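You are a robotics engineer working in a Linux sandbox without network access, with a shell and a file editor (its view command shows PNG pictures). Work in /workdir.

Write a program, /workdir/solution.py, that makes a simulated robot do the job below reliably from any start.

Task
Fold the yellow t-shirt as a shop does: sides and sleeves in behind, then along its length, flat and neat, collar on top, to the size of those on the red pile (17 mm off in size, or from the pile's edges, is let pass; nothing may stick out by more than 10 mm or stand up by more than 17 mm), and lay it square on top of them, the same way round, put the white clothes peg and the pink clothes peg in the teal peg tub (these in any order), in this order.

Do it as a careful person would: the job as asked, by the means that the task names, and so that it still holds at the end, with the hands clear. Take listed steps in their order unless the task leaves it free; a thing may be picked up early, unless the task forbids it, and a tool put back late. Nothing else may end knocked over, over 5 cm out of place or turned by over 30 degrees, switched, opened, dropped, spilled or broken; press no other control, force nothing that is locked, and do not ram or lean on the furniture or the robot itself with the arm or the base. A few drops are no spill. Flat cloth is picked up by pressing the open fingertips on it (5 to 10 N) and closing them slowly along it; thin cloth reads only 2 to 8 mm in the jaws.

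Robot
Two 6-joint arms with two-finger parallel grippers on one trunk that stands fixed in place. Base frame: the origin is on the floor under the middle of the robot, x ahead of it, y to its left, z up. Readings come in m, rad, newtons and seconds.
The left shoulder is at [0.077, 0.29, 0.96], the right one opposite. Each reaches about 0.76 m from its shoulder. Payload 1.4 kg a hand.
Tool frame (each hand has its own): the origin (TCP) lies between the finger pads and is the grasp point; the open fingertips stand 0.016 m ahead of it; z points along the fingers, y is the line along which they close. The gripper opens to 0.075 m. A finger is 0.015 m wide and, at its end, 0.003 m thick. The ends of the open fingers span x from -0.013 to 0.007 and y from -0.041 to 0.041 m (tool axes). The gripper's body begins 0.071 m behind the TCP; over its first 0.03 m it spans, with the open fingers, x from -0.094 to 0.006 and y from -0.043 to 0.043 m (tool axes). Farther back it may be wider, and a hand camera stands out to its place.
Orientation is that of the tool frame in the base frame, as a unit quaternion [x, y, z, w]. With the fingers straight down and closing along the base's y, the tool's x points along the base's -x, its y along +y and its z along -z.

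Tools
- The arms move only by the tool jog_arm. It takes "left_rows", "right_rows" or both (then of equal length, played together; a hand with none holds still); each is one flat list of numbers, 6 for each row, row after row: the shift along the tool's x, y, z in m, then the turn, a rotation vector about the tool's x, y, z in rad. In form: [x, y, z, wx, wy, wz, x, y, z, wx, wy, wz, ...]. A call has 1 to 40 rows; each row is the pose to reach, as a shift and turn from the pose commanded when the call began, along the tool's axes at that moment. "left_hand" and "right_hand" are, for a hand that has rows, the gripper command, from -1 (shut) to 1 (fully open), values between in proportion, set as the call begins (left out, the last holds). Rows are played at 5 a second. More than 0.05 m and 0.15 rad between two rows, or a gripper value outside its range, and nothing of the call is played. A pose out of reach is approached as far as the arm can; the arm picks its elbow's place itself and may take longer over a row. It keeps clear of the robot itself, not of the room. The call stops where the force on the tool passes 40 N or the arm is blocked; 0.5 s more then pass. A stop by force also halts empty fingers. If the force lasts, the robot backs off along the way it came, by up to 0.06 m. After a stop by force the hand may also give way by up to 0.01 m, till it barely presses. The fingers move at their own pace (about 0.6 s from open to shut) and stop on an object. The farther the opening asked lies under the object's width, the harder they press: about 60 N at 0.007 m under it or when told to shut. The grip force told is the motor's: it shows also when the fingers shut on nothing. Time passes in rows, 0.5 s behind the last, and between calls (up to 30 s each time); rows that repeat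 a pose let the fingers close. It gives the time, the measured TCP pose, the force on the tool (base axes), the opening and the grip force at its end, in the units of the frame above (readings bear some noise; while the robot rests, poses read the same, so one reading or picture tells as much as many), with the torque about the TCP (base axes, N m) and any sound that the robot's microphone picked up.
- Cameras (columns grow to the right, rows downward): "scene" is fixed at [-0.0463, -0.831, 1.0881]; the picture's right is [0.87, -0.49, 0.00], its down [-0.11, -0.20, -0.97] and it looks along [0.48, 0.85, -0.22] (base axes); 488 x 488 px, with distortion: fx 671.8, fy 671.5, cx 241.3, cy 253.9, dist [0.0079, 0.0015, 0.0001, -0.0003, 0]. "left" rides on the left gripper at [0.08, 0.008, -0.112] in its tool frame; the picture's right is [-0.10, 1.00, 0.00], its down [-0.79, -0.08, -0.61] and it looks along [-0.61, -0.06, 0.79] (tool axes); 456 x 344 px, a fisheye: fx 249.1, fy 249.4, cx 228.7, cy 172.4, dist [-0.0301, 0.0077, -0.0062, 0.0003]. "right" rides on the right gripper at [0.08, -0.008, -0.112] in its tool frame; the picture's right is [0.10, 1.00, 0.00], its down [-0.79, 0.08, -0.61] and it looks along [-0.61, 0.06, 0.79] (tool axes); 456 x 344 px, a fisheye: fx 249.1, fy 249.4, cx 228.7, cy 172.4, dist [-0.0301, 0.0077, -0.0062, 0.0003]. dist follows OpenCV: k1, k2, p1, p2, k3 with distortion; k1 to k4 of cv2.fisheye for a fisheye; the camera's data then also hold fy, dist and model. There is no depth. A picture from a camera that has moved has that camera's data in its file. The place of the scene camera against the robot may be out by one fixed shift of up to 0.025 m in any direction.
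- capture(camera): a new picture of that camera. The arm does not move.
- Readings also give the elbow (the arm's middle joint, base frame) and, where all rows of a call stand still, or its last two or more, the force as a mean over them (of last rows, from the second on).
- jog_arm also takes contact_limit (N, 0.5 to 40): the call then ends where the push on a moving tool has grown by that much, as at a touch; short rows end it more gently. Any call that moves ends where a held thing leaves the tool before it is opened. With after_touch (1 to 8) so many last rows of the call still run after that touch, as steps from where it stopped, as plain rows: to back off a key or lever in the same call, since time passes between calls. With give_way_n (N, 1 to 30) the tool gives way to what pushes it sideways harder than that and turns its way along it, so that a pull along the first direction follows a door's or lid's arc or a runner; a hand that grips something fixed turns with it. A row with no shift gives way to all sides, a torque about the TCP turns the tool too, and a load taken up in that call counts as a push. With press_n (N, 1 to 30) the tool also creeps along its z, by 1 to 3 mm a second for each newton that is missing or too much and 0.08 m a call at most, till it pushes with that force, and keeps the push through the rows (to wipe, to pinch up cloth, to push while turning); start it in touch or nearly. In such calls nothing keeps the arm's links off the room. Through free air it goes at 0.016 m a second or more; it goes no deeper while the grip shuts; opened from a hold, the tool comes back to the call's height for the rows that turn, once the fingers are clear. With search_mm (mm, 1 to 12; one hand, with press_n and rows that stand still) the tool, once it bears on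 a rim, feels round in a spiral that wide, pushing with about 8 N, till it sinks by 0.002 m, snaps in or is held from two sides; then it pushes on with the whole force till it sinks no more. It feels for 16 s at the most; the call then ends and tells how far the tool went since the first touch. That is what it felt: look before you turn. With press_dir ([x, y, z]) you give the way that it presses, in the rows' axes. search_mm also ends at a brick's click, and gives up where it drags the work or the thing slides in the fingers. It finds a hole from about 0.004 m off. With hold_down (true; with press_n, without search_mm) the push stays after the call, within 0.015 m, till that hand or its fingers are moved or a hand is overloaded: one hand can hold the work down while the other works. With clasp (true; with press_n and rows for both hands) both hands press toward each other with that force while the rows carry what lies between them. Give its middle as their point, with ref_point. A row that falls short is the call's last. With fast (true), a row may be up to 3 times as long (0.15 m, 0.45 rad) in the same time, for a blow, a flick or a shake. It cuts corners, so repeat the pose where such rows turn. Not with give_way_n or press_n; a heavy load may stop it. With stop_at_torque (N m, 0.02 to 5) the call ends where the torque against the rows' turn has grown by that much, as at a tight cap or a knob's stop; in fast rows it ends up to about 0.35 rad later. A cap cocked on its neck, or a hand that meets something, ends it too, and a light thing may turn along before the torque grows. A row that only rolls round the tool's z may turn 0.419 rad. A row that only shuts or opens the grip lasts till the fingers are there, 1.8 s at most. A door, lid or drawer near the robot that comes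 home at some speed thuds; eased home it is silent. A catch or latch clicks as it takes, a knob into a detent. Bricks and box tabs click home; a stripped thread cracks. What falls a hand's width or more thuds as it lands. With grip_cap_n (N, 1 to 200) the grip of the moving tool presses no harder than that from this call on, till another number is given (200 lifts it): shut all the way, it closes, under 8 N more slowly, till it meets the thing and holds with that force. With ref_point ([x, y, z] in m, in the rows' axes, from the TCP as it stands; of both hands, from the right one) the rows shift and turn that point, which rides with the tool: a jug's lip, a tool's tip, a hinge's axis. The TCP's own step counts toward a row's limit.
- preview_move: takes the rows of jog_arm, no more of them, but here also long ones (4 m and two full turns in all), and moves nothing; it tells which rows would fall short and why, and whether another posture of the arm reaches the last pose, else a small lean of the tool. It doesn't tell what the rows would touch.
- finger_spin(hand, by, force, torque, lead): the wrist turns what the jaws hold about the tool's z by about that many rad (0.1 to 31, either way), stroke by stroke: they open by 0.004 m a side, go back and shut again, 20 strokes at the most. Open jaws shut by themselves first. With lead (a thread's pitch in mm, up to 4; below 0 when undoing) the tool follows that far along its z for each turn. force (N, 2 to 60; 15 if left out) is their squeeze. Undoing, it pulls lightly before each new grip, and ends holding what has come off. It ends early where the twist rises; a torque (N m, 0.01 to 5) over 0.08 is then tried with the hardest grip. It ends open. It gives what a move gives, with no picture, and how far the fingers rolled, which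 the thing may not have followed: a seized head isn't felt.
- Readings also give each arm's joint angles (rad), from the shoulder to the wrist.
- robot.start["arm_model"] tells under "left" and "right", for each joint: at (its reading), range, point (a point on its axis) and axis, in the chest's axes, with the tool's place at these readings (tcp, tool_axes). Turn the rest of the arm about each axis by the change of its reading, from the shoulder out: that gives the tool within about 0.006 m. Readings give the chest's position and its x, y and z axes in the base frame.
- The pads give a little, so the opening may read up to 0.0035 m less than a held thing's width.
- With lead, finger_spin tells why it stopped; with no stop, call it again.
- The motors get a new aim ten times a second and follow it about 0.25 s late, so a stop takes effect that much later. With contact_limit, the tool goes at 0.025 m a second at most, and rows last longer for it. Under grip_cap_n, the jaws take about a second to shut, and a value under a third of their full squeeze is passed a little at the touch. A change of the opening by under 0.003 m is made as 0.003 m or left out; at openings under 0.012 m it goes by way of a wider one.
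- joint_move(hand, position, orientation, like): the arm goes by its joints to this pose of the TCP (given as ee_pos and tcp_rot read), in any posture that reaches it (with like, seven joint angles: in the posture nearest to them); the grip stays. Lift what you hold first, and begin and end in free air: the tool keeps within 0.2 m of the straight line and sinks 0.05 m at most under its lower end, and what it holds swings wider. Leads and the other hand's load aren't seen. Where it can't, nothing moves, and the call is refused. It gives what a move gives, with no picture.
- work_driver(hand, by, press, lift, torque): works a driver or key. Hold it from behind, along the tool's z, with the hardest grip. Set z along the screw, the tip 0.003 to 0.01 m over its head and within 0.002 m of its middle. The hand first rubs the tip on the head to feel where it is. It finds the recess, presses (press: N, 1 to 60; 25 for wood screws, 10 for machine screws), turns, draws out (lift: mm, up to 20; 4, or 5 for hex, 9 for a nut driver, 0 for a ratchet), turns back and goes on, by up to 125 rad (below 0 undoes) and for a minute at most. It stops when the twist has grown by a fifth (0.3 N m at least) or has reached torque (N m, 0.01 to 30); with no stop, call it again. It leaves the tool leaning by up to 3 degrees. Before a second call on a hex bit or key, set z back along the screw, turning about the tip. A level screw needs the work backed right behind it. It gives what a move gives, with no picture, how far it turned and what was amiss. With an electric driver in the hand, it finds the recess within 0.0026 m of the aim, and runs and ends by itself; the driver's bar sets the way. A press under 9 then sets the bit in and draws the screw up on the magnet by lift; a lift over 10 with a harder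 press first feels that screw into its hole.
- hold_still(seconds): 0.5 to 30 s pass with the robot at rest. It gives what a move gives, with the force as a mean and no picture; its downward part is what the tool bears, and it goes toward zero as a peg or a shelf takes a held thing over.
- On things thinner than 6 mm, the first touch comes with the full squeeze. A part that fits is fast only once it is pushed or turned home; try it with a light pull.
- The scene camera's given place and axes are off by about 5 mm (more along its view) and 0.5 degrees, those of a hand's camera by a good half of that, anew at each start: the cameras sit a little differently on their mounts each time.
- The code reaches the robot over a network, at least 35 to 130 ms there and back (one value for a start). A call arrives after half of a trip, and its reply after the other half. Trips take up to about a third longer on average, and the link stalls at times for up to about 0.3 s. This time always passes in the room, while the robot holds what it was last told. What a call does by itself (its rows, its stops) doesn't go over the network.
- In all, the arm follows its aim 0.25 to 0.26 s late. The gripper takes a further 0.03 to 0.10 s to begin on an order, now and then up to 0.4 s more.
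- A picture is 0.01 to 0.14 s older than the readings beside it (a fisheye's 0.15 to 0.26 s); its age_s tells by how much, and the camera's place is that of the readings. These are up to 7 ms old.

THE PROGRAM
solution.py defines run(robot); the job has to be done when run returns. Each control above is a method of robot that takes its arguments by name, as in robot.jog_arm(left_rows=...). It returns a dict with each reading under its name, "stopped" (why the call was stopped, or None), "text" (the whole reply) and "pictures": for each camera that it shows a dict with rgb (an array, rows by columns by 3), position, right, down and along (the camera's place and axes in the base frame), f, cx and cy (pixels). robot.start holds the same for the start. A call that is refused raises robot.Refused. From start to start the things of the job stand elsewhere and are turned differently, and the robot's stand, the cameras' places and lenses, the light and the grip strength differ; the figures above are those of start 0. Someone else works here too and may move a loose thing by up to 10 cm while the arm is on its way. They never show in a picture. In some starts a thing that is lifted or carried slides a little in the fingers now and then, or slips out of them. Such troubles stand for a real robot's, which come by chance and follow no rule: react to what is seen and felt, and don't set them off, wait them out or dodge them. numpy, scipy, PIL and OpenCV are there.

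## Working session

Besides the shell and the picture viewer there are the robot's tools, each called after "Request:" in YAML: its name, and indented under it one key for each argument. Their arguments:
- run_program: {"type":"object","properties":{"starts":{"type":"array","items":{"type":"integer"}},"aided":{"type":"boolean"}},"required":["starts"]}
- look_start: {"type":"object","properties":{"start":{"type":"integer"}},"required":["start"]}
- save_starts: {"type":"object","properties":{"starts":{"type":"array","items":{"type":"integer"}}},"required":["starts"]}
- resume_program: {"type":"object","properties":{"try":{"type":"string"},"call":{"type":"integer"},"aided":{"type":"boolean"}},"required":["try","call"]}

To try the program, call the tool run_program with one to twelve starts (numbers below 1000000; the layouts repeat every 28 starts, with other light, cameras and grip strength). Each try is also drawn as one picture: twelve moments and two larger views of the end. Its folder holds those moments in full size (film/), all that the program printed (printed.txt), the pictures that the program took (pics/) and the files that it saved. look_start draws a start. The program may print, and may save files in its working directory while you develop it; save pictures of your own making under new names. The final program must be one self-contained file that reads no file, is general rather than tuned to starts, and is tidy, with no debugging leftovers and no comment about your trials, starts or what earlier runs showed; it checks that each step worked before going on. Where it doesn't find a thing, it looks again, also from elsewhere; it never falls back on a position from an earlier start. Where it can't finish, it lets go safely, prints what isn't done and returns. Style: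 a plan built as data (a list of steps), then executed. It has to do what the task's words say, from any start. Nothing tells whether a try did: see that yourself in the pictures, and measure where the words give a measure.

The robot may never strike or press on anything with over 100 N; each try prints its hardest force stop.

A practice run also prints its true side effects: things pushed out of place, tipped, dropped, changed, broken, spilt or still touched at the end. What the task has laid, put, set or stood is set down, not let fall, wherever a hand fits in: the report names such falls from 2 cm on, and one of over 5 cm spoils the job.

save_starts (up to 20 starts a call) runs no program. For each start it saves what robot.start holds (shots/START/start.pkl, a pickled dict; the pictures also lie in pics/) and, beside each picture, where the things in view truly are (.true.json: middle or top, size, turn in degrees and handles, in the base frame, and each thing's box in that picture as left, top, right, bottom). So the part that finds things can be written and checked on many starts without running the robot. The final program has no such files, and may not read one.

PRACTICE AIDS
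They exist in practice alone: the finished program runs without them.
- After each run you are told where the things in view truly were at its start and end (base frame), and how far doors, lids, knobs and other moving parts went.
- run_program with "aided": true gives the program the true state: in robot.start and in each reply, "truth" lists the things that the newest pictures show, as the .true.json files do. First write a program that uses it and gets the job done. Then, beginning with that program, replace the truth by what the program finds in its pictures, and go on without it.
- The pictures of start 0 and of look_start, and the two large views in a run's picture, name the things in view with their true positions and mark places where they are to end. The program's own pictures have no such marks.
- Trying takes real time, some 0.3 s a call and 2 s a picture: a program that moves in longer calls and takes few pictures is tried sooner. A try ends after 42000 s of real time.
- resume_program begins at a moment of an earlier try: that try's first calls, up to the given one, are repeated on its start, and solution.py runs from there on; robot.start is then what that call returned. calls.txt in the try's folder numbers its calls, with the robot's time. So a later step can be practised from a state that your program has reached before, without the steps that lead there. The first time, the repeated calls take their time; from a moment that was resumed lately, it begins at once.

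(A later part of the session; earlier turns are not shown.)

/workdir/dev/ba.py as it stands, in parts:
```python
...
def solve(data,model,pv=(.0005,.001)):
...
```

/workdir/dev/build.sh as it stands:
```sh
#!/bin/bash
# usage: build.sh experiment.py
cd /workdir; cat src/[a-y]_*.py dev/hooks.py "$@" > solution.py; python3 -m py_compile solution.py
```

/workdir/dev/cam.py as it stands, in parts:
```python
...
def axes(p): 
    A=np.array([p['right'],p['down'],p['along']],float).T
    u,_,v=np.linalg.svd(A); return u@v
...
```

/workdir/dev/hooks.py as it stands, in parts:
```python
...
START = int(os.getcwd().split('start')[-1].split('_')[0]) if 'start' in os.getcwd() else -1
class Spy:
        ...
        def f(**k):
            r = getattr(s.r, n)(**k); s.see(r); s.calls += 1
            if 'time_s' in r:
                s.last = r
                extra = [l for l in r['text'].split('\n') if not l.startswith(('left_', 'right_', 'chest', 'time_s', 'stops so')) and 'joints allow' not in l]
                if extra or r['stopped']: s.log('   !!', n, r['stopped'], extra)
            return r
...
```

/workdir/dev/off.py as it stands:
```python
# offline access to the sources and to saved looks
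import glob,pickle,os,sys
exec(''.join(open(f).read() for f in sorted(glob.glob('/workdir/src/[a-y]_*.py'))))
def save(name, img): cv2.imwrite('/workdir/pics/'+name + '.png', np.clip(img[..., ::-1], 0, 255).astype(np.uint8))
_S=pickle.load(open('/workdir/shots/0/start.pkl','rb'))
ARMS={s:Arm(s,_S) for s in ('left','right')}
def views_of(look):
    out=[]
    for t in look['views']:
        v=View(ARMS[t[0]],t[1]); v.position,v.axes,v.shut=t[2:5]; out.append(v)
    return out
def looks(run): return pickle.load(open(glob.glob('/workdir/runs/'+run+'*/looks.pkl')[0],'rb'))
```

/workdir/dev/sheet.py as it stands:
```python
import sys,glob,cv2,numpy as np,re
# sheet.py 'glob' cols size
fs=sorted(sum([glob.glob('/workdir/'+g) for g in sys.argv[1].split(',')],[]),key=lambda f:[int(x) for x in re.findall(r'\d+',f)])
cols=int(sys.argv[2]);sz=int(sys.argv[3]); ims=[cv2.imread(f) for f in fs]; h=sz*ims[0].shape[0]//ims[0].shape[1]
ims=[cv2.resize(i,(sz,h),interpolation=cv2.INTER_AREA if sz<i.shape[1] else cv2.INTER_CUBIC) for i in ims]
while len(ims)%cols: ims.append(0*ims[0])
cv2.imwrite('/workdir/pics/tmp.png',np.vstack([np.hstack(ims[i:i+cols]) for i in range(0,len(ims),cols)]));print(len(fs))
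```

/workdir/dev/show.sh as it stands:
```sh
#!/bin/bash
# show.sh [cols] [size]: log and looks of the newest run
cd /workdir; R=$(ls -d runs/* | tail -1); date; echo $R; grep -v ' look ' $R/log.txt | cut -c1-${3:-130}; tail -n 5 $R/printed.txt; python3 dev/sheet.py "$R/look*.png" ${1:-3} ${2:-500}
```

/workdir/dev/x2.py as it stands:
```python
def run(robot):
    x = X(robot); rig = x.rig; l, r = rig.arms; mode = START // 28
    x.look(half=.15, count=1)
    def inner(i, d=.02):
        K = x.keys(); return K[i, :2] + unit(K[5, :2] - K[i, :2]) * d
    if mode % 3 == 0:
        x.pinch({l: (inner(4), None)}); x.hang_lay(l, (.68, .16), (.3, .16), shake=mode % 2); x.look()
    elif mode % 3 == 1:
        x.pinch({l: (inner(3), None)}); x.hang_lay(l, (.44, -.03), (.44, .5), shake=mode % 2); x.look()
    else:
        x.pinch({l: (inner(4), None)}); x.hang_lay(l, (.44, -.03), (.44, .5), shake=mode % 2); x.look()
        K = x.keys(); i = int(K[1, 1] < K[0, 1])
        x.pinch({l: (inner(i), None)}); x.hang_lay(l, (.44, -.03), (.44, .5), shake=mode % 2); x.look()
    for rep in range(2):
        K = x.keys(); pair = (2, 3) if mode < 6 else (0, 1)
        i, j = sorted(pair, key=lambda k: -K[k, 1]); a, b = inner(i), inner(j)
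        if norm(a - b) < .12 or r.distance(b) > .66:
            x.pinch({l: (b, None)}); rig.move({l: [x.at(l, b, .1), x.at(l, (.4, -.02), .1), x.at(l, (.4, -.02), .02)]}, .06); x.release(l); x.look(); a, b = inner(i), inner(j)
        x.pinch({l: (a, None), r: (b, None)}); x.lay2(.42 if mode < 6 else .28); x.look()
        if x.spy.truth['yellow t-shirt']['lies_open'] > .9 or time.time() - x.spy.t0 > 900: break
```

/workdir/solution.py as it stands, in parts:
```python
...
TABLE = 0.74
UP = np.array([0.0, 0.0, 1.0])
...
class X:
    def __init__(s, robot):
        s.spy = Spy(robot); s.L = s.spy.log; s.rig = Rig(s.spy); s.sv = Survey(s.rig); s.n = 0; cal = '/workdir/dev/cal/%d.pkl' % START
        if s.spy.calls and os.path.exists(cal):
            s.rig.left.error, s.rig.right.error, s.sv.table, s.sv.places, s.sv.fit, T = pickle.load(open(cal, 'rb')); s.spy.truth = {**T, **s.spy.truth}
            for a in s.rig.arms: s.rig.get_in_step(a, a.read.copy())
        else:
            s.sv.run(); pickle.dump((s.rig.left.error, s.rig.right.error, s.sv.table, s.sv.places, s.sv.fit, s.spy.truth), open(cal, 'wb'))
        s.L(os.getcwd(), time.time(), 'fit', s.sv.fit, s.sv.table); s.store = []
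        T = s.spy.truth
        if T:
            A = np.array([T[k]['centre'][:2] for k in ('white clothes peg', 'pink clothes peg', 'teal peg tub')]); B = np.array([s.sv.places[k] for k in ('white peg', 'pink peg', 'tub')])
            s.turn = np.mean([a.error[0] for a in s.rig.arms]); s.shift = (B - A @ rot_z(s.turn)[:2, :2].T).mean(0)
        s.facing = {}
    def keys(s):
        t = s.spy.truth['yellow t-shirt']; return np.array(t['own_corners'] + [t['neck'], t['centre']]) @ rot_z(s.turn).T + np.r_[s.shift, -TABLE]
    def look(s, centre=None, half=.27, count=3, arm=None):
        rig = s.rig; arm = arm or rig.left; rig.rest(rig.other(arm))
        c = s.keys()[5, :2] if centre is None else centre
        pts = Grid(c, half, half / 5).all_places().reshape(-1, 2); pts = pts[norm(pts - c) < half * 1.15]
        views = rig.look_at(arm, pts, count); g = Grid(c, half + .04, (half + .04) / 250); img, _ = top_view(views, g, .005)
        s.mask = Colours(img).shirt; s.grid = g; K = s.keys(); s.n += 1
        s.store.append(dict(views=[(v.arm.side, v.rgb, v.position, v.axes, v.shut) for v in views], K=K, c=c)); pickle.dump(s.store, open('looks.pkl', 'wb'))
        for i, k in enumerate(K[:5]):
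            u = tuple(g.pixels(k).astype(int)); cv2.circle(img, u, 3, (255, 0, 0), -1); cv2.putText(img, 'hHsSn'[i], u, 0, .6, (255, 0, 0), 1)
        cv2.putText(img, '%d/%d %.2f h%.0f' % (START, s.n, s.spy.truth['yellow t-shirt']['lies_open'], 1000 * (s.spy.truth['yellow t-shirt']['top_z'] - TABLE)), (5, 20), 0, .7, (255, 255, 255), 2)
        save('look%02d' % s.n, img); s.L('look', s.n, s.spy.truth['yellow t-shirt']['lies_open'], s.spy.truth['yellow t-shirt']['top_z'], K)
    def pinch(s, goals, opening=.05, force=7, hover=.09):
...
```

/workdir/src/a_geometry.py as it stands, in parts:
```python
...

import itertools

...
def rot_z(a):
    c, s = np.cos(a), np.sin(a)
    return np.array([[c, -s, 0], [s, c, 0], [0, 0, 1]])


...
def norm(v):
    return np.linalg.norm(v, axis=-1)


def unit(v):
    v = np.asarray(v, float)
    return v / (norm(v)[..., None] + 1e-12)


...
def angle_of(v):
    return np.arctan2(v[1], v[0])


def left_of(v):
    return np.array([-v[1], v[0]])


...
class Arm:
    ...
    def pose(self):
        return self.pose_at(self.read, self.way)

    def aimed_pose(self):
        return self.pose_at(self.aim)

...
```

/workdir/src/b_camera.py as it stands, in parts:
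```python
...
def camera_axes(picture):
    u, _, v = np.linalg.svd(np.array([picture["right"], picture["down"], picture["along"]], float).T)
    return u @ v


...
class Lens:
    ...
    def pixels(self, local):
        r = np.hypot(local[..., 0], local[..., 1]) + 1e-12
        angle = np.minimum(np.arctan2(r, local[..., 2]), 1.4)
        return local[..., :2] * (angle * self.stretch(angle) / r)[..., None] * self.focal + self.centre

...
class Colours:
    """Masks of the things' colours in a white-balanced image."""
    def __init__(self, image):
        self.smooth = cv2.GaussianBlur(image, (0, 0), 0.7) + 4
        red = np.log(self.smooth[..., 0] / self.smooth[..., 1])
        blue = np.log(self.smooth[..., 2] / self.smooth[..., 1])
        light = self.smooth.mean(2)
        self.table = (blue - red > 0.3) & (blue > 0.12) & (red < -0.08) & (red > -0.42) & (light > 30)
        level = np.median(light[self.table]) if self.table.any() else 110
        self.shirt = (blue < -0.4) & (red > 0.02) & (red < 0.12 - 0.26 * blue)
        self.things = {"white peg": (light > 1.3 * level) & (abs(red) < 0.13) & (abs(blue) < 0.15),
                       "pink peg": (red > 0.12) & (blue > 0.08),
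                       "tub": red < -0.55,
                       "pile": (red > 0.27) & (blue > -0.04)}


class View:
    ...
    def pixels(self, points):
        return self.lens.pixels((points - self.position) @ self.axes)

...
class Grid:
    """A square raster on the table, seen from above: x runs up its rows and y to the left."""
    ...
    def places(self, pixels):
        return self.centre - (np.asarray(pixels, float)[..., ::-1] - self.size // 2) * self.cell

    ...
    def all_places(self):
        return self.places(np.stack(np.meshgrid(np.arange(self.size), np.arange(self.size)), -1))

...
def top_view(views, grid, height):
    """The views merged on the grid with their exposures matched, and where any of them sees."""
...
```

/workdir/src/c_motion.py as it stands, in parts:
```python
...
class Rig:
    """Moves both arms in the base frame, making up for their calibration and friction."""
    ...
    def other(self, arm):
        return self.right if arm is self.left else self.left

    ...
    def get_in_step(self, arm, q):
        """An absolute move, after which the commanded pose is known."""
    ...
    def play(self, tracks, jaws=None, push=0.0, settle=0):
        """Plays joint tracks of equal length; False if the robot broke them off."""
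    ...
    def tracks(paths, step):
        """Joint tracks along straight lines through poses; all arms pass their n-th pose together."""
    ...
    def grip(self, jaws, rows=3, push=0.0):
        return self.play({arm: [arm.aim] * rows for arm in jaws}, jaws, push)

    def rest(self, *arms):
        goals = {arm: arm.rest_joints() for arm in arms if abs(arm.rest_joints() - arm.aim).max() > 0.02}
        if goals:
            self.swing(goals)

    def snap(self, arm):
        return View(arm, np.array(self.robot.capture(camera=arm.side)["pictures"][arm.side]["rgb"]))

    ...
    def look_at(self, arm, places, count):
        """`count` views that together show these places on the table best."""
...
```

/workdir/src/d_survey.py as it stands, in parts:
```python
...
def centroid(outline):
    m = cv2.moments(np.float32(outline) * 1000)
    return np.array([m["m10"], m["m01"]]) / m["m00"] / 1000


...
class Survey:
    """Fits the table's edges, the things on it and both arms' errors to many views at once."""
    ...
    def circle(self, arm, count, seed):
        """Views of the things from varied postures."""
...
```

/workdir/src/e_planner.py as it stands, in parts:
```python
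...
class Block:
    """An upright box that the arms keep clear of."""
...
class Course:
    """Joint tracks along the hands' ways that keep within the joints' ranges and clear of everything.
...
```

```bash
cd /workdir && cat > /tmp/a.py <<'EOF'
exec(open('/workdir/dev/off.py').read())
for s,pts in ((2,[(25,487),(745,433),(175,450),(628,420),(402,410)]),(5,[(1001-976,489),(1662-976,392),(1118-976,468),(1578-976,390),(1338-976,387)]),(14,[(1068-976,1005-560),(1760-976,885-560),(1205-976,992-560),(1650-976,884-560)])):
    pic=pickle.load(open(f'/workdir/shots/{s}/start.pkl','rb'))['pictures']['scene']; A=camera_axes(pic)
    for z in (.893,):
        R=np.c_[(np.array(pts)/2-[pic['cx'],pic['cy']])/pic['f'],np.ones(len(pts))]@A.T
        print((pic['position']+R*((z-pic['position'][2])/R[:,2])[:,None])[:,:2].round(3).tolist())
EOF
python3 /tmp/a.py
cat > dev/xlib.py <<'EOF'
def through(stations, step):
    stations = {a: np.array(s, float) for a, s in stations.items()}
    lengths = np.max([norm(np.diff(s[:, :3], axis=0)) for s in stations.values()], axis=0) + 1e-6
    along = np.r_[0, np.cumsum(lengths / step)]
    marks = np.linspace(0, along[-1], int(np.ceil(along[-1])) + 1)
    return {a: np.array([np.interp(marks, along, c) for c in s.T]).T + np.eye(s.shape[1])[2] * TABLE for a, s in stations.items()}
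class X:
    def __init__(s, robot):
        s.spy = Spy(robot); s.L = s.spy.log; s.rig = Rig(s.spy); s.sv = Survey(s.rig); s.n = 0; cal = '/workdir/dev/cal/%d.pkl' % START
        if s.spy.calls and os.path.exists(cal):
            s.rig.left.error, s.rig.right.error, s.sv.table, s.sv.places, s.sv.fit, T = pickle.load(open(cal, 'rb')); s.spy.truth = {**T, **s.spy.truth}
            for a in s.rig.arms: s.rig.get_in_step(a, a.read.copy())
        else:
            s.sv.run(); T = dict(s.spy.truth); pickle.dump((s.rig.left.error, s.rig.right.error, s.sv.table, s.sv.places, s.sv.fit, T), open(cal, 'wb'))
        s.store = []; s.blocks = list(TRUNK)
        if T:
            A = np.array([T[k]['centre'][:2] for k in ('white clothes peg', 'pink clothes peg', 'teal peg tub')]); B = np.array([s.sv.places[k] for k in ('white peg', 'pink peg', 'tub')])
            s.turn = np.mean([a.error[0] for a in s.rig.arms]); s.shift = (B - A @ rot_z(s.turn)[:2, :2].T).mean(0)
            s.blocks += [Block(s.sv.places['pile'], np.radians(T['folded red t-shirt']['yaw']), (.1, .12), .782), Block(s.sv.places['tub'], 0, (.06, .06), .78)]
    def keys(s):
        t = s.spy.truth['yellow t-shirt']; return np.array(t['own_corners'] + [t['neck'], t['centre']]) @ rot_z(s.turn).T + np.r_[s.shift, -TABLE]
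    def look(s, centre=None, half=.27, count=3, arm=None):
        rig = s.rig; arm = arm or rig.left; rig.rest(rig.other(arm))
        c = s.keys()[5, :2] if centre is None else np.array(centre)
        pts = Grid(c, half, half / 7).all_places().reshape(-1, 2); pts = pts[norm(pts - c) < half * 1.15]
        views = rig.look_at(arm, pts, count); g = Grid(c, half + .04, (half + .04) / 250); img, _ = top_view(views, g, .005 + .045 * (s.blocks[2].gap(c) < 0))
        s.mask = Colours(img).shirt; s.grid = g; K = s.keys(); s.n += 1; t = s.spy.truth['yellow t-shirt']
        s.store.append(dict(views=[(v.arm.side, v.rgb, v.position, v.axes, v.shut) for v in views], K=K, c=c)); pickle.dump(s.store, open('looks.pkl', 'wb'))
        for i, k in enumerate(K[:5]):
            u = tuple(g.pixels(k).astype(int)); cv2.circle(img, u, 3, (255, 0, 0), -1); cv2.putText(img, 'hHsSn'[i], u, 0, .6, (255, 0, 0), 1)
        P = g.all_places()[ndimage.binary_opening(s.mask, iterations=2)]; size = sorted(cv2.minAreaRect(np.float32(P * 1000))[1])
        cv2.putText(img, '%d/%d %.2f h%.0f %.0fx%.0f' % (START, s.n, t['lies_open'], 1000 * (t['top_z'] - TABLE), *size), (5, 20), 0, .7, (255, 255, 255), 2)
        save('look%02d' % s.n, img); s.L('look', s.n, t['lies_open'], t['top_z'], K)
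    def take(s, ways, opening=.03, force=7):
        rig = s.rig; c = Course(ways, s.blocks, True); s.L('course', c.cost, c.fault); rig.rest(*[a for a in rig.arms if a not in ways])
        rig.play({a: t[np.r_[:PINCH_ROW + 1, PINCH_ROW]] for a, t in c.tracks.items()}, {a: opening for a in ways}, push=np.r_[np.zeros(PINCH_ROW + 1), force])
        rig.grip({a: 0 for a in ways}, 2, force); s.L('pinched', [a.width for a in ways], [a.pose()[0].round(3).tolist() for a in ways])
        rig.play({a: t[PINCH_ROW + 1:] for a, t in c.tracks.items()})
    def go(s, ways):
        c = Course(ways, s.blocks, False); s.L('course', c.cost, c.fault); s.rig.play(c.tracks)
    def release(s, *arms, opening=.03):
        s.L('release', [a.width for a in arms], [a.pose()[0].round(3).tolist() for a in arms]); W = {}
        for a in arms:
            p, T = a.aimed_pose(); W[a] = Way(p + np.outer([0, .005, .02, .05, .09], unit(UP - T[:, 2])), angle_of(T[:, 1]), .2, T[:, 2], .3)
        s.rig.play(Course(W, s.blocks, False).tracks, {a: opening for a in arms})
    def ways(s, stations, step, twist=.3):
        return {a: Way(p[:, :3], p[:, 3], twist) if p.shape[1] > 3 else Way(p) for a, p in through(stations, step).items()}
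EOF
cat > dev/x6.py <<'EOF'
def run(robot):
    x = X(robot); rig = x.rig; l, r = rig.arms
    w = .31; d = unit([-.09, .33]) * w
    H = [(.648, .003, -.003), (.6, 0, .1), (.55, -.03, .33), (.6, .03, .52), (.72, .03, .5), (.72, .03, .44), (.45, .03, .1), (.31, .03, .01)]
    T = [(.345, -.035, -.003), (.35, .02, .1), (.38, .2, .33)] + [(p[0] + d[0], p[1] + d[1], p[2]) for p in H[3:]]
    x.take(x.ways({l: T[:5], r: H[:5]}, .06)); x.spy.capture(camera='scene'); x.L('hang', x.keys())
    x.go(x.ways({l: T[4:], r: H[4:]}, .05)); x.release(l, r); x.look((.46, .22), .27, 4)
EOF
bash dev/build.sh dev/xlib.py dev/x6.py
```

```text
[[0.246, -0.429], [0.239, 0.386], [0.155, -0.293], [0.155, 0.266], [0.044, -0.014]]
[[0.211, -0.425], [0.175, 0.405], [0.195, -0.309], [0.129, 0.297], [0.006, -0.023]]
[[0.124, -0.457], [0.202, 0.35], [0.162, -0.353], [0.117, 0.246]]
```

Request:
resume_program:
  try: "runs/009_start38"
  call: 232
  aided: true

```text
start 38: the program ran to its end; ended at 325 s after 20 calls; force stops 0; side effects: none; picture: runs/012_start38/film.png
truly, at the start (base frame, m): yellow t-shirt middle [0.532, 0.137, 0.766], its own corners (two of the hem, then the upper outer ends) [[0.55, 0.131, 0.741], [0.514, 0.187, 0.741], [0.491, 0.223, 0.745], [0.6, 0.065, 0.741]], the middle of its top edge [0.528, 0.252, 0.741], 24% lying open; white clothes peg middle [0.404, -0.076, 0.748], turned 179.0 degrees; teal peg tub top [0.277, -0.319, 0.744], turned -89.0 degrees; pink clothes peg middle [0.276, -0.098, 0.748], turned -15.0 degrees; teal peg tub middle [0.277, -0.319, 0.76], turned -89.0 degrees; folded red t-shirt middle [0.52, -0.238, 0.771], turned -77.0 degrees; folded red t-shirt middle [0.519, -0.229, 0.75], turned -80.0 degrees
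truly, at the end (base frame, m): yellow t-shirt middle [0.403, 0.201, 0.748], its own corners (two of the hem, then the upper outer ends) [[0.571, -0.002, 0.753], [0.3, -0.007, 0.759], [0.253, 0.309, 0.759], [0.608, 0.305, 0.741]], the middle of its top edge [0.358, 0.342, 0.746], 78% lying open; white clothes peg middle [0.404, -0.076, 0.748], turned 179.0 degrees; pink clothes peg middle [0.276, -0.098, 0.748], turned -15.0 degrees; brass oil cup middle [0.32, 0.675, 0.758], turned 180.0 degrees; brass oil cup middle [0.32, 0.747, 0.758], turned 180.0 degrees; teal peg tub middle [0.277, -0.319, 0.76], turned -89.0 degrees
```

```bash
cd /workdir; bash dev/show.sh 4 450 250; python3 dev/sheet.py 'runs/012*/look*.png,runs/012*/pics/*scene.png' 2 600
```

```text
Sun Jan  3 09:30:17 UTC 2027
runs/012_start38
[2|293|c5] course 137.0249 2.7921
[73|301|c7] pinched [0.0034, 0.0019] [[0.347, -0.031, 0.739], [0.644, 0.002, 0.737]]
[105|305|c9] hang [[0.793, -0.007, 0.213], [0.722, 0.037, 0.494], [0.636, 0.321, 0.517], [0.743, 0.285, 0.056], [0.597, 0.317, 0.267], [0.702, 0.207, 0.305]]
[105|305|c9] course 59.5657 1.0538
[148|309|c10] release [0.0031, 0.0019] [[0.232, 0.329, 0.75], [0.313, 0.031, 0.752]]
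1
2
```

View /workdir/pics/tmp.png

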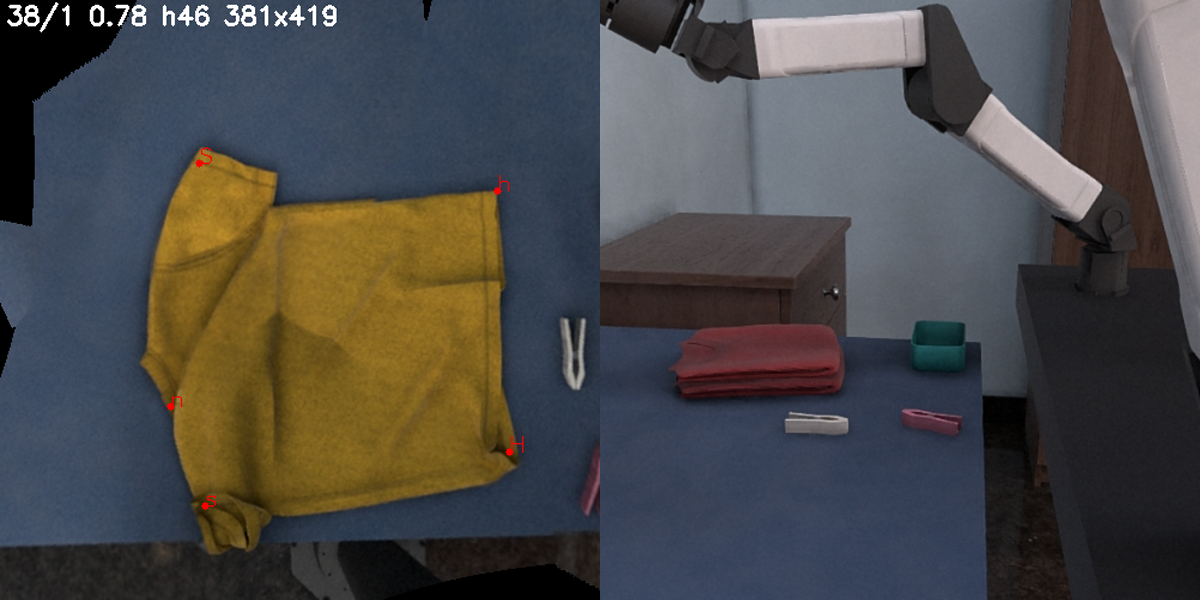

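```bash
cd /workdir
python3 dev/sheet.py 'runs/007*/look02.png,runs/007*/look03.png' 6 320
```

```text
24
```

View /workdir/pics/tmp.png

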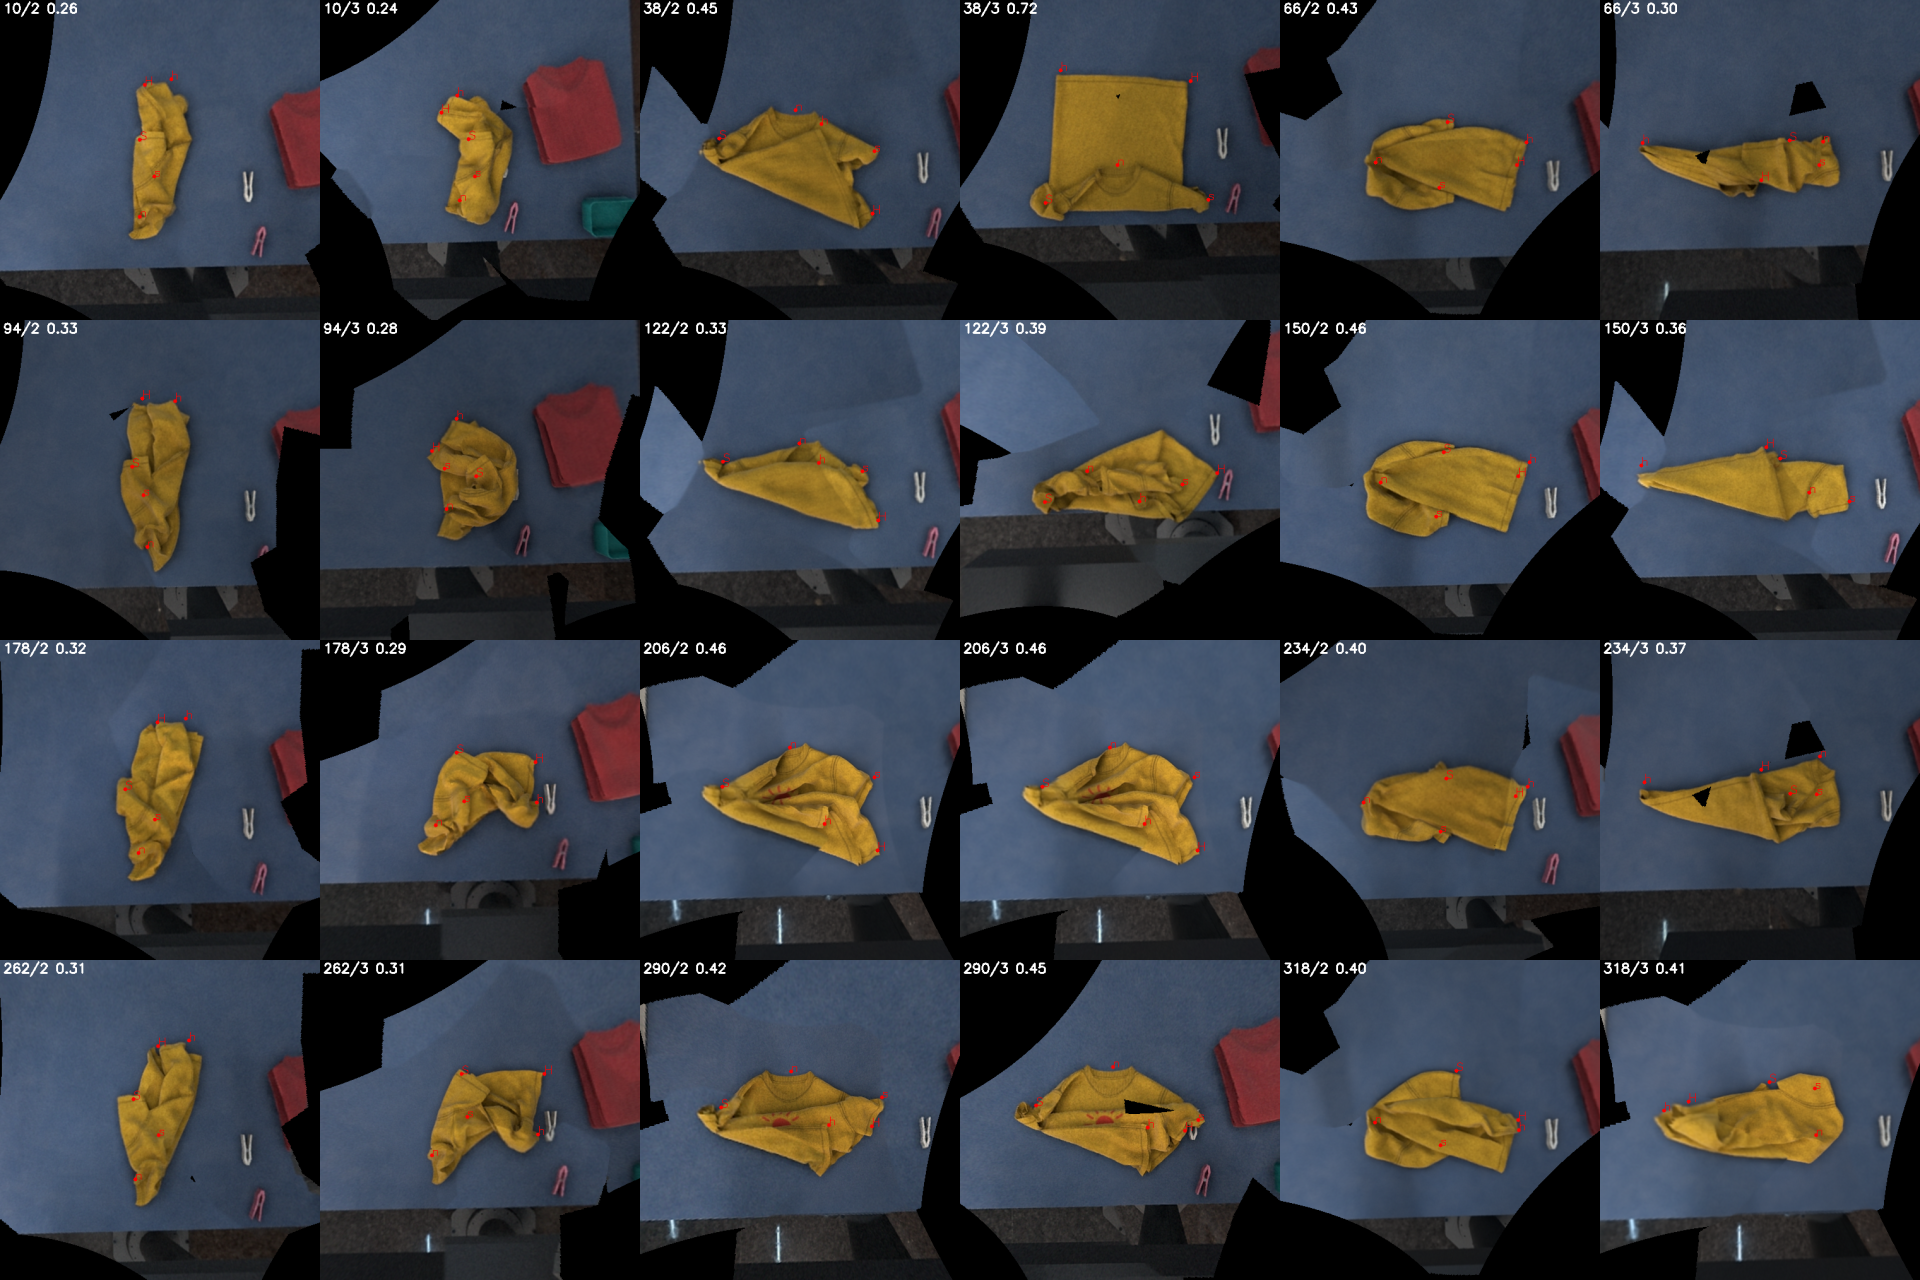

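```bash
cd /workdir; cat > src/f_shapes.py <<'EOF'
# ---------------------------------------------------------------- outlines and patterns

class Line:
    """Evenly spaced points along a line, with the normals to its right."""

    def __init__(self, corners, step=0.004):
        corners = np.asarray(corners, float)
        along = np.r_[0, np.cumsum(norm(np.diff(corners, axis=0)))]
        marks = np.linspace(0, along[-1], max(int(along[-1] / step), 1) + 1)
        knots = np.array([np.interp(marks, along, column) for column in corners.T]).T
        self.points, self.normals = (knots[1:] + knots[:-1]) / 2, unit(np.diff(knots, axis=0))[:, ::-1] * [1, -1]

    def __add__(self, other):
        joined = copy.copy(self)
        joined.points, joined.normals = np.r_[self.points, other.points], np.r_[self.normals, other.normals]
        return joined


class Frame:
    """Where a pattern lies on the table."""

    def __init__(self, origin, turn):
        self.origin, self.turn = np.asarray(origin, float), turn
        self.across, self.up = self.axes = rot_z(turn)[:2, :2].T

    def __call__(self, *local):
        return self.origin + np.squeeze(local) @ self.axes

    def local(self, places):
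        return (places - self.origin) @ self.axes.T


class Outline:
    """The rim of the largest patch of a mask."""

    def __init__(self, mask, grid):
        contours = cv2.findContours(mask.astype(np.uint8), cv2.RETR_EXTERNAL, cv2.CHAIN_APPROX_NONE)[0]
        contour = max(contours, key=cv2.contourArea)
        self.grid, self.area = grid, cv2.contourArea(contour) * grid.cell**2
        self.mask = cv2.drawContours(np.zeros(mask.shape, np.uint8), [contour], 0, 1, -1)
        rim = ndimage.gaussian_filter1d(grid.places(contour[:, 0]), 0.002 / grid.cell, axis=0, mode="wrap")
        line = Line(np.r_[rim, rim[:1]], 0.002)
        self.normals = unit(ndimage.gaussian_filter1d(line.normals, 1.5, axis=0, mode="wrap"))
        self.points = line.points + self.normals * grid.cell / 2
        self.centre = centroid(self.points)
        self.tree = cKDTree(np.c_[self.points, 0.008 * self.normals])

    def misses(self, pattern, frame):
        """For each point of the placed pattern, how far off the rim is in place and direction, and its index."""
        return self.tree.query(np.c_[frame(pattern.points), 0.008 * pattern.normals @ frame.axes])

    def agreement(self, pattern, frame, tolerance=0.005):
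        return np.exp(-0.5 * (self.misses(pattern, frame)[0] / tolerance)**2).mean()

    def refine(self, pattern, frame, reach=0.015):
        for scale in np.geomspace(reach, 0.004, 8):
            misses, nearest = self.misses(pattern, frame)
            points, normals = frame(pattern.points), pattern.normals @ frame.axes
            pivot = points.mean(0)
            rows = np.c_[normals, (left_of((points - pivot).T).T * normals).sum(1)]
            weighted = rows.T / (1 + (misses / scale)**2)**2
            step = np.linalg.solve(weighted @ rows + np.diag([0.3, 0.3, 0.003]),
                                   weighted @ ((self.points[nearest] - points) * normals).sum(1))
            frame = Frame(pivot + step[:2] + rot_z(step[2])[:2, :2] @ (frame.origin - pivot), frame.turn + step[2])
        return frame

    def find(self, pattern, count=8):
        """The frames in which the pattern fits best, best first."""
        points, normals, peaks = self.points[::2], self.normals[::2], []
        pivot = pattern.points.mean(0)
        for turn in np.arange(0, 2 * np.pi, 0.1):
            frame = Frame((0, 0), turn)
            i, j = np.nonzero(normals @ (pattern.normals @ frame.axes).T > 0.95)
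            votes, xs, ys = np.histogram2d(*(points[i] - frame(pattern.points - pivot)[j] - self.centre).T,
                                           np.arange(-0.4, 0.4, 0.008))
            votes = cv2.GaussianBlur(votes, (0, 0), 1)
            x, y = np.unravel_index(votes.argmax(), votes.shape)
            peaks.append((votes.max(), Frame(self.centre + [xs[x] + 0.004, ys[y] + 0.004] - frame(pivot), turn)))
        frames = [self.refine(pattern, frame) for _, frame in sorted(peaks, key=lambda peak: -peak[0])[:count]]
        return sorted(frames, key=lambda frame: -self.agreement(pattern, frame))


def mirrored(corners):
    return [(-x, y) for x, y in corners[::-1]]


def both_sides(corners):
    return {1: Line(corners), -1: Line(mirrored(corners))}


# The flat shirt: x runs across it and y up from the middle of its hem.
HALF_BODY, ARMPIT, NECK_PEAK = 0.159, 0.258, (0.051, 0.437)
SHOULDER_END, CUFF = (0.137, 0.394), [(0.195, 0.240), (0.240, 0.311)]
HALF_COLLAR = [(0.075, 0.421), (0.060, 0.427), NECK_PEAK, (0.036, 0.429), (0.02, 0.425), (0.0, 0.423)]
COLLAR = Line(HALF_COLLAR + mirrored(HALF_COLLAR))
SLOPES = both_sides([SHOULDER_END, HALF_COLLAR[0]])
SLEEVES = both_sides([(HALF_BODY, ARMPIT), *CUFF, (0.21, 0.343), (0.173, 0.373), SHOULDER_END])
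SIDES = both_sides([(HALF_BODY, 0.0), (HALF_BODY, ARMPIT - 0.02)])
HEMS = both_sides([(0.0, 0.0), (HALF_BODY, 0.0)])
YOKE = COLLAR + SLOPES[1] + SLOPES[-1]
BODY = YOKE + SIDES[1] + SIDES[-1] + HEMS[1] + HEMS[-1]


EOF
sed -i 's/^import itertools$/import copy\nimport itertools/' src/a_geometry.py
cat > /tmp/a.py <<'EOF'
exec(open('/workdir/dev/off.py').read())
import time
ims=[]
for run,k in [('009',2),('008',2),('011',1),('012',0),('011',2),('007_start38',1),('007_start206',1),('007_start290',1),('007_start122',1),('007_start234',2)]:
    L=looks(run)[k]; g=Grid(L['c'],.3,.001); img,_=top_view(views_of(L),g,.004); o=Outline(ndimage.binary_opening(Colours(img).shirt),g); txt=''
    for pat,col in ((BODY,(255,0,0)),(YOKE,(255,255,255))):
        t=time.time(); F=o.find(pat,16); f=F[0]; txt+='%.2f '%o.agreement(pat,f)
        for u in g.pixels(f(pat.points)): cv2.circle(img,tuple(u.astype(int)),1,col,-1)
    txt+='%.2f t%.2f'%(o.agreement(COLLAR,o.refine(COLLAR,f),.003),time.time()-t)
    cv2.putText(img,txt,(5,30),0,1,(255,255,255),2); ims.append(cv2.resize(img,(380,380),interpolation=cv2.INTER_AREA))
save('tmp',np.vstack([np.hstack(ims[:5]),np.hstack(ims[5:])]))
EOF
python3 /tmp/a.py; grep look runs/011*/log.txt | cut -c1-40; tail -n 1 runs/011*/calls.txt
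```

```text
[5|296|c8] look 1 0.93 0.771 [[0.669, 0.
[187|322|c22] look 2 0.88 0.766 [[0.652,
[240|338|c33] look 3 0.84 0.766 [[0.586,
[330|358|c44] look 4 0.82 0.767 [[0.533,
276 358.6 s capture
```

View /workdir/pics/tmp.png

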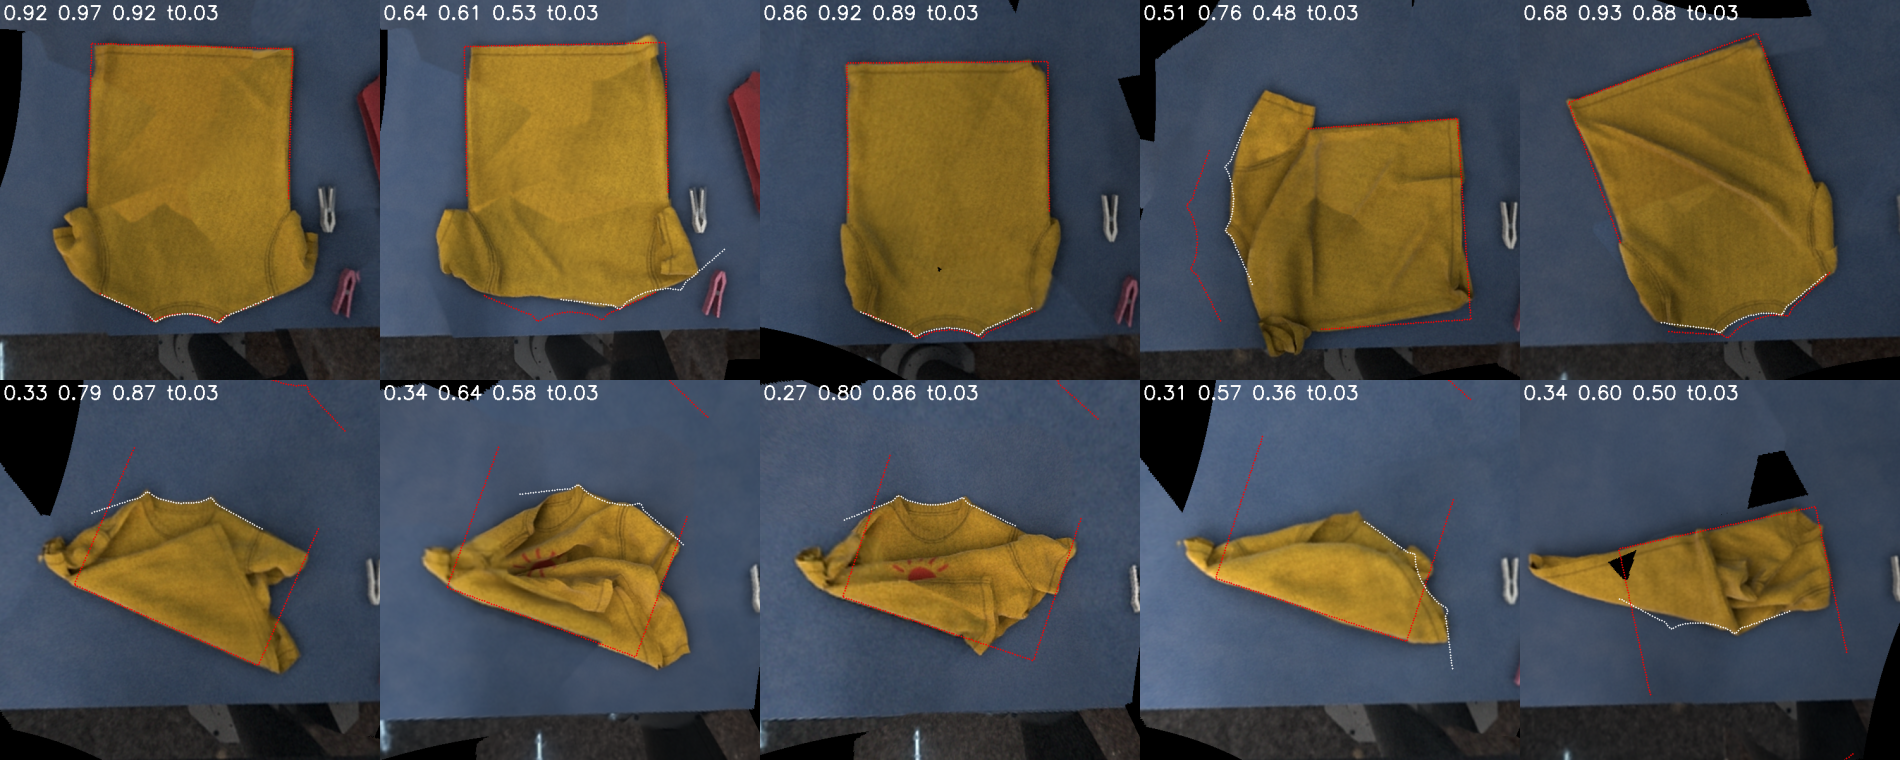

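```bash
cd /workdir; python3 - <<'EOF'
s=open('dev/xlib.py').read()
s=s.replace("s.mask = Colours(img).shirt; s.grid = g;","s.mask = Colours(img).shirt; s.grid = g; s.o = Outline(ndimage.binary_opening(s.mask), g);")
open('dev/xlib.py','w').write(s)
EOF
cat > dev/x7.py <<'EOF'
def run(robot):
    x = X(robot); rig = x.rig; l, r = rig.arms
    x.look((.45, .19), .25, 3); f = x.o.find(BODY)[0]; x.L('fit', x.o.agreement(BODY, f))
    s = f(-.125, .39); h = x.o.points[(x.o.points @ (-f.across - f.up)).argmax()] + .009 * (f.across + f.up); w = norm(s - h) - .005
    R = [(*s, -.003, 0), (.3, .04, .1, 0), (.42, -.02, .3, .7), (.55, .03, .44, 1.57), (.7, .03, .42, 1.57), (.7, .03, .34, 1.57), (.38, .03, .06, 1.57), (.26, .03, .008, 1.57)]
    L = [(*h, -.003, 1.3), (.62, .08, .1, 1.5), (.6, .27, .3, 2.2)] + [(p[0] - .02, p[1] + w, p[2], 3.14) for p in R[3:]]
    x.take(x.ways({l: L, r: R}, .055, .7), .035); x.release(l, r); x.look((.43, .2), .25, 4)
    f = x.o.find(BODY)[0]; x.L('fit', x.o.agreement(BODY, f)); ims = []
    for i, (a, b, opening, force, cl) in enumerate([(-.09, .012, .025, 7, 0), (.09, .012, .04, 7, 0), (-.03, .012, .025, 14, 0), (.03, .012, .025, 4, 0), (0, .008, .035, 7, 1.57)]):
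        p = f(a, b); x.take(x.ways({l: [(*p, -.003, cl), (*p, .03, cl)]}, .03, .1), opening, force); ims.append(rig.snap(l).rgb[40:240, 130:330])
        x.go(x.ways({l: [(*p, .03, cl), (*p, .004, cl)]}, .03, .1)); x.release(l)
    save('pinches', np.hstack(ims)); x.look((.43, .2), .25, 3)
EOF
bash dev/build.sh dev/xlib.py dev/x7.py
```

```text
(no output)
```

Request:
resume_program:
  try: "runs/011_start38"
  call: 254
  aided: true

```text
start 38: the program ran to its end; ended at 413 s after 60 calls; force stops 1, the hardest at 53 N; side effects: none; picture: runs/013_start38/film.png
truly, at the start (base frame, m): yellow t-shirt middle [0.532, 0.137, 0.766], its own corners (two of the hem, then the upper outer ends) [[0.55, 0.131, 0.741], [0.514, 0.187, 0.741], [0.491, 0.223, 0.745], [0.6, 0.065, 0.741]], the middle of its top edge [0.528, 0.252, 0.741], 24% lying open; white clothes peg middle [0.404, -0.076, 0.748], turned 179.0 degrees; teal peg tub top [0.277, -0.319, 0.744], turned -89.0 degrees; pink clothes peg middle [0.276, -0.098, 0.748], turned -15.0 degrees; teal peg tub middle [0.277, -0.319, 0.76], turned -89.0 degrees; folded red t-shirt middle [0.52, -0.238, 0.771], turned -77.0 degrees; folded red t-shirt middle [0.519, -0.229, 0.75], turned -80.0 degrees
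truly, at the end (base frame, m): yellow t-shirt middle [0.369, 0.202, 0.745], its own corners (two of the hem, then the upper outer ends) [[0.482, 0.437, 0.745], [0.292, 0.42, 0.755], [0.33, 0.084, 0.75], [0.59, 0.103, 0.751]], the middle of its top edge [0.359, 0.004, 0.742], 78% lying open; white clothes peg middle [0.404, -0.076, 0.748], turned 179.0 degrees; pink clothes peg middle [0.276, -0.098, 0.748], turned -15.0 degrees; brass oil cup middle [0.32, 0.675, 0.758], turned 180.0 degrees; teal peg tub middle [0.277, -0.319, 0.76], turned -89.0 degrees
```

```bash
cd /workdir; bash dev/show.sh 3 500 150; grep look runs/013*/log.txt | cut -c1-30; python3 -c "
import cv2,numpy as np,glob
a=cv2.imread('pics/tmp.png'); b=cv2.resize(cv2.imread(glob.glob('runs/013*/pinches.png')[0]),(1500,300),interpolation=cv2.INTER_CUBIC); cv2.imwrite('pics/tmp.png',np.vstack([a,b]))"
```

```text
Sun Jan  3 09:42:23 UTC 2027
runs/013_start38
[6|331|c11] fit 0.8581
[7|331|c11] course 131.7395 0.0859
[85|340|c13] pinched [0.004, 0.0028] [[0.631, 0.058, 0.734], [0.274, 0.073, 0.739]]
[141|346|c14] release [0.0025, 0.0028] [[0.243, 0.398, 0.748], [0.265, 0.037, 0.751]]
[166|359|c24] fit 0.5812
[166|359|c24] course 2.4094 0.0557
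[186|364|c26] pinched [0.0012] [[0.435, 0.414, 0.734]]
[195|365|c28] course 0.203 0.0078
[201|366|c29] release [0.0009] [[0.437, 0.415, 0.745]]
[207|368|c30] course 6.5975 0.0786
[230|373|c32] pinched [0.0047] [[0.265, 0.405, 0.738]]
[240|374|c34] course 0.7358 0.0279
[248|375|c35] release [0.0047] [[0.26, 0.404, 0.744]]
[259|377|c36] course 2.692 0.0378
[267|380|c37]    !! jog_arm stopped in row 11 (left hand): the force on the tool passed its limit at 53 N (the readings are from after the stop); the 
[276|381|c38] pinched [0.0019] [[0.372, 0.408, 0.735]]
[285|382|c40] course 0.2887 0.0111
[292|383|c41] release [0.0019] [[0.379, 0.415, 0.742]]
[298|384|c42] course 2.5697 0.0524
[314|389|c44] pinched [0.0015] [[0.317, 0.409, 0.737]]
[321|390|c46] course 0.44 0.0166
[328|391|c47] release [0.0015] [[0.318, 0.408, 0.743]]
[335|393|c48] course 9.6558 0.0183
[385|401|c50] pinched [0.0047] [[0.346, 0.413, 0.736]]
[401|403|c52] course 0.2634 0.0103
[413|404|c53] release [0.0031] [[0.348, 0.414, 0.742]]
3
[6|331|c11] look 1 0.88 0.766 
[166|359|c24] look 2 0.8 0.774
[431|413|c60] look 3 0.78 0.77
```

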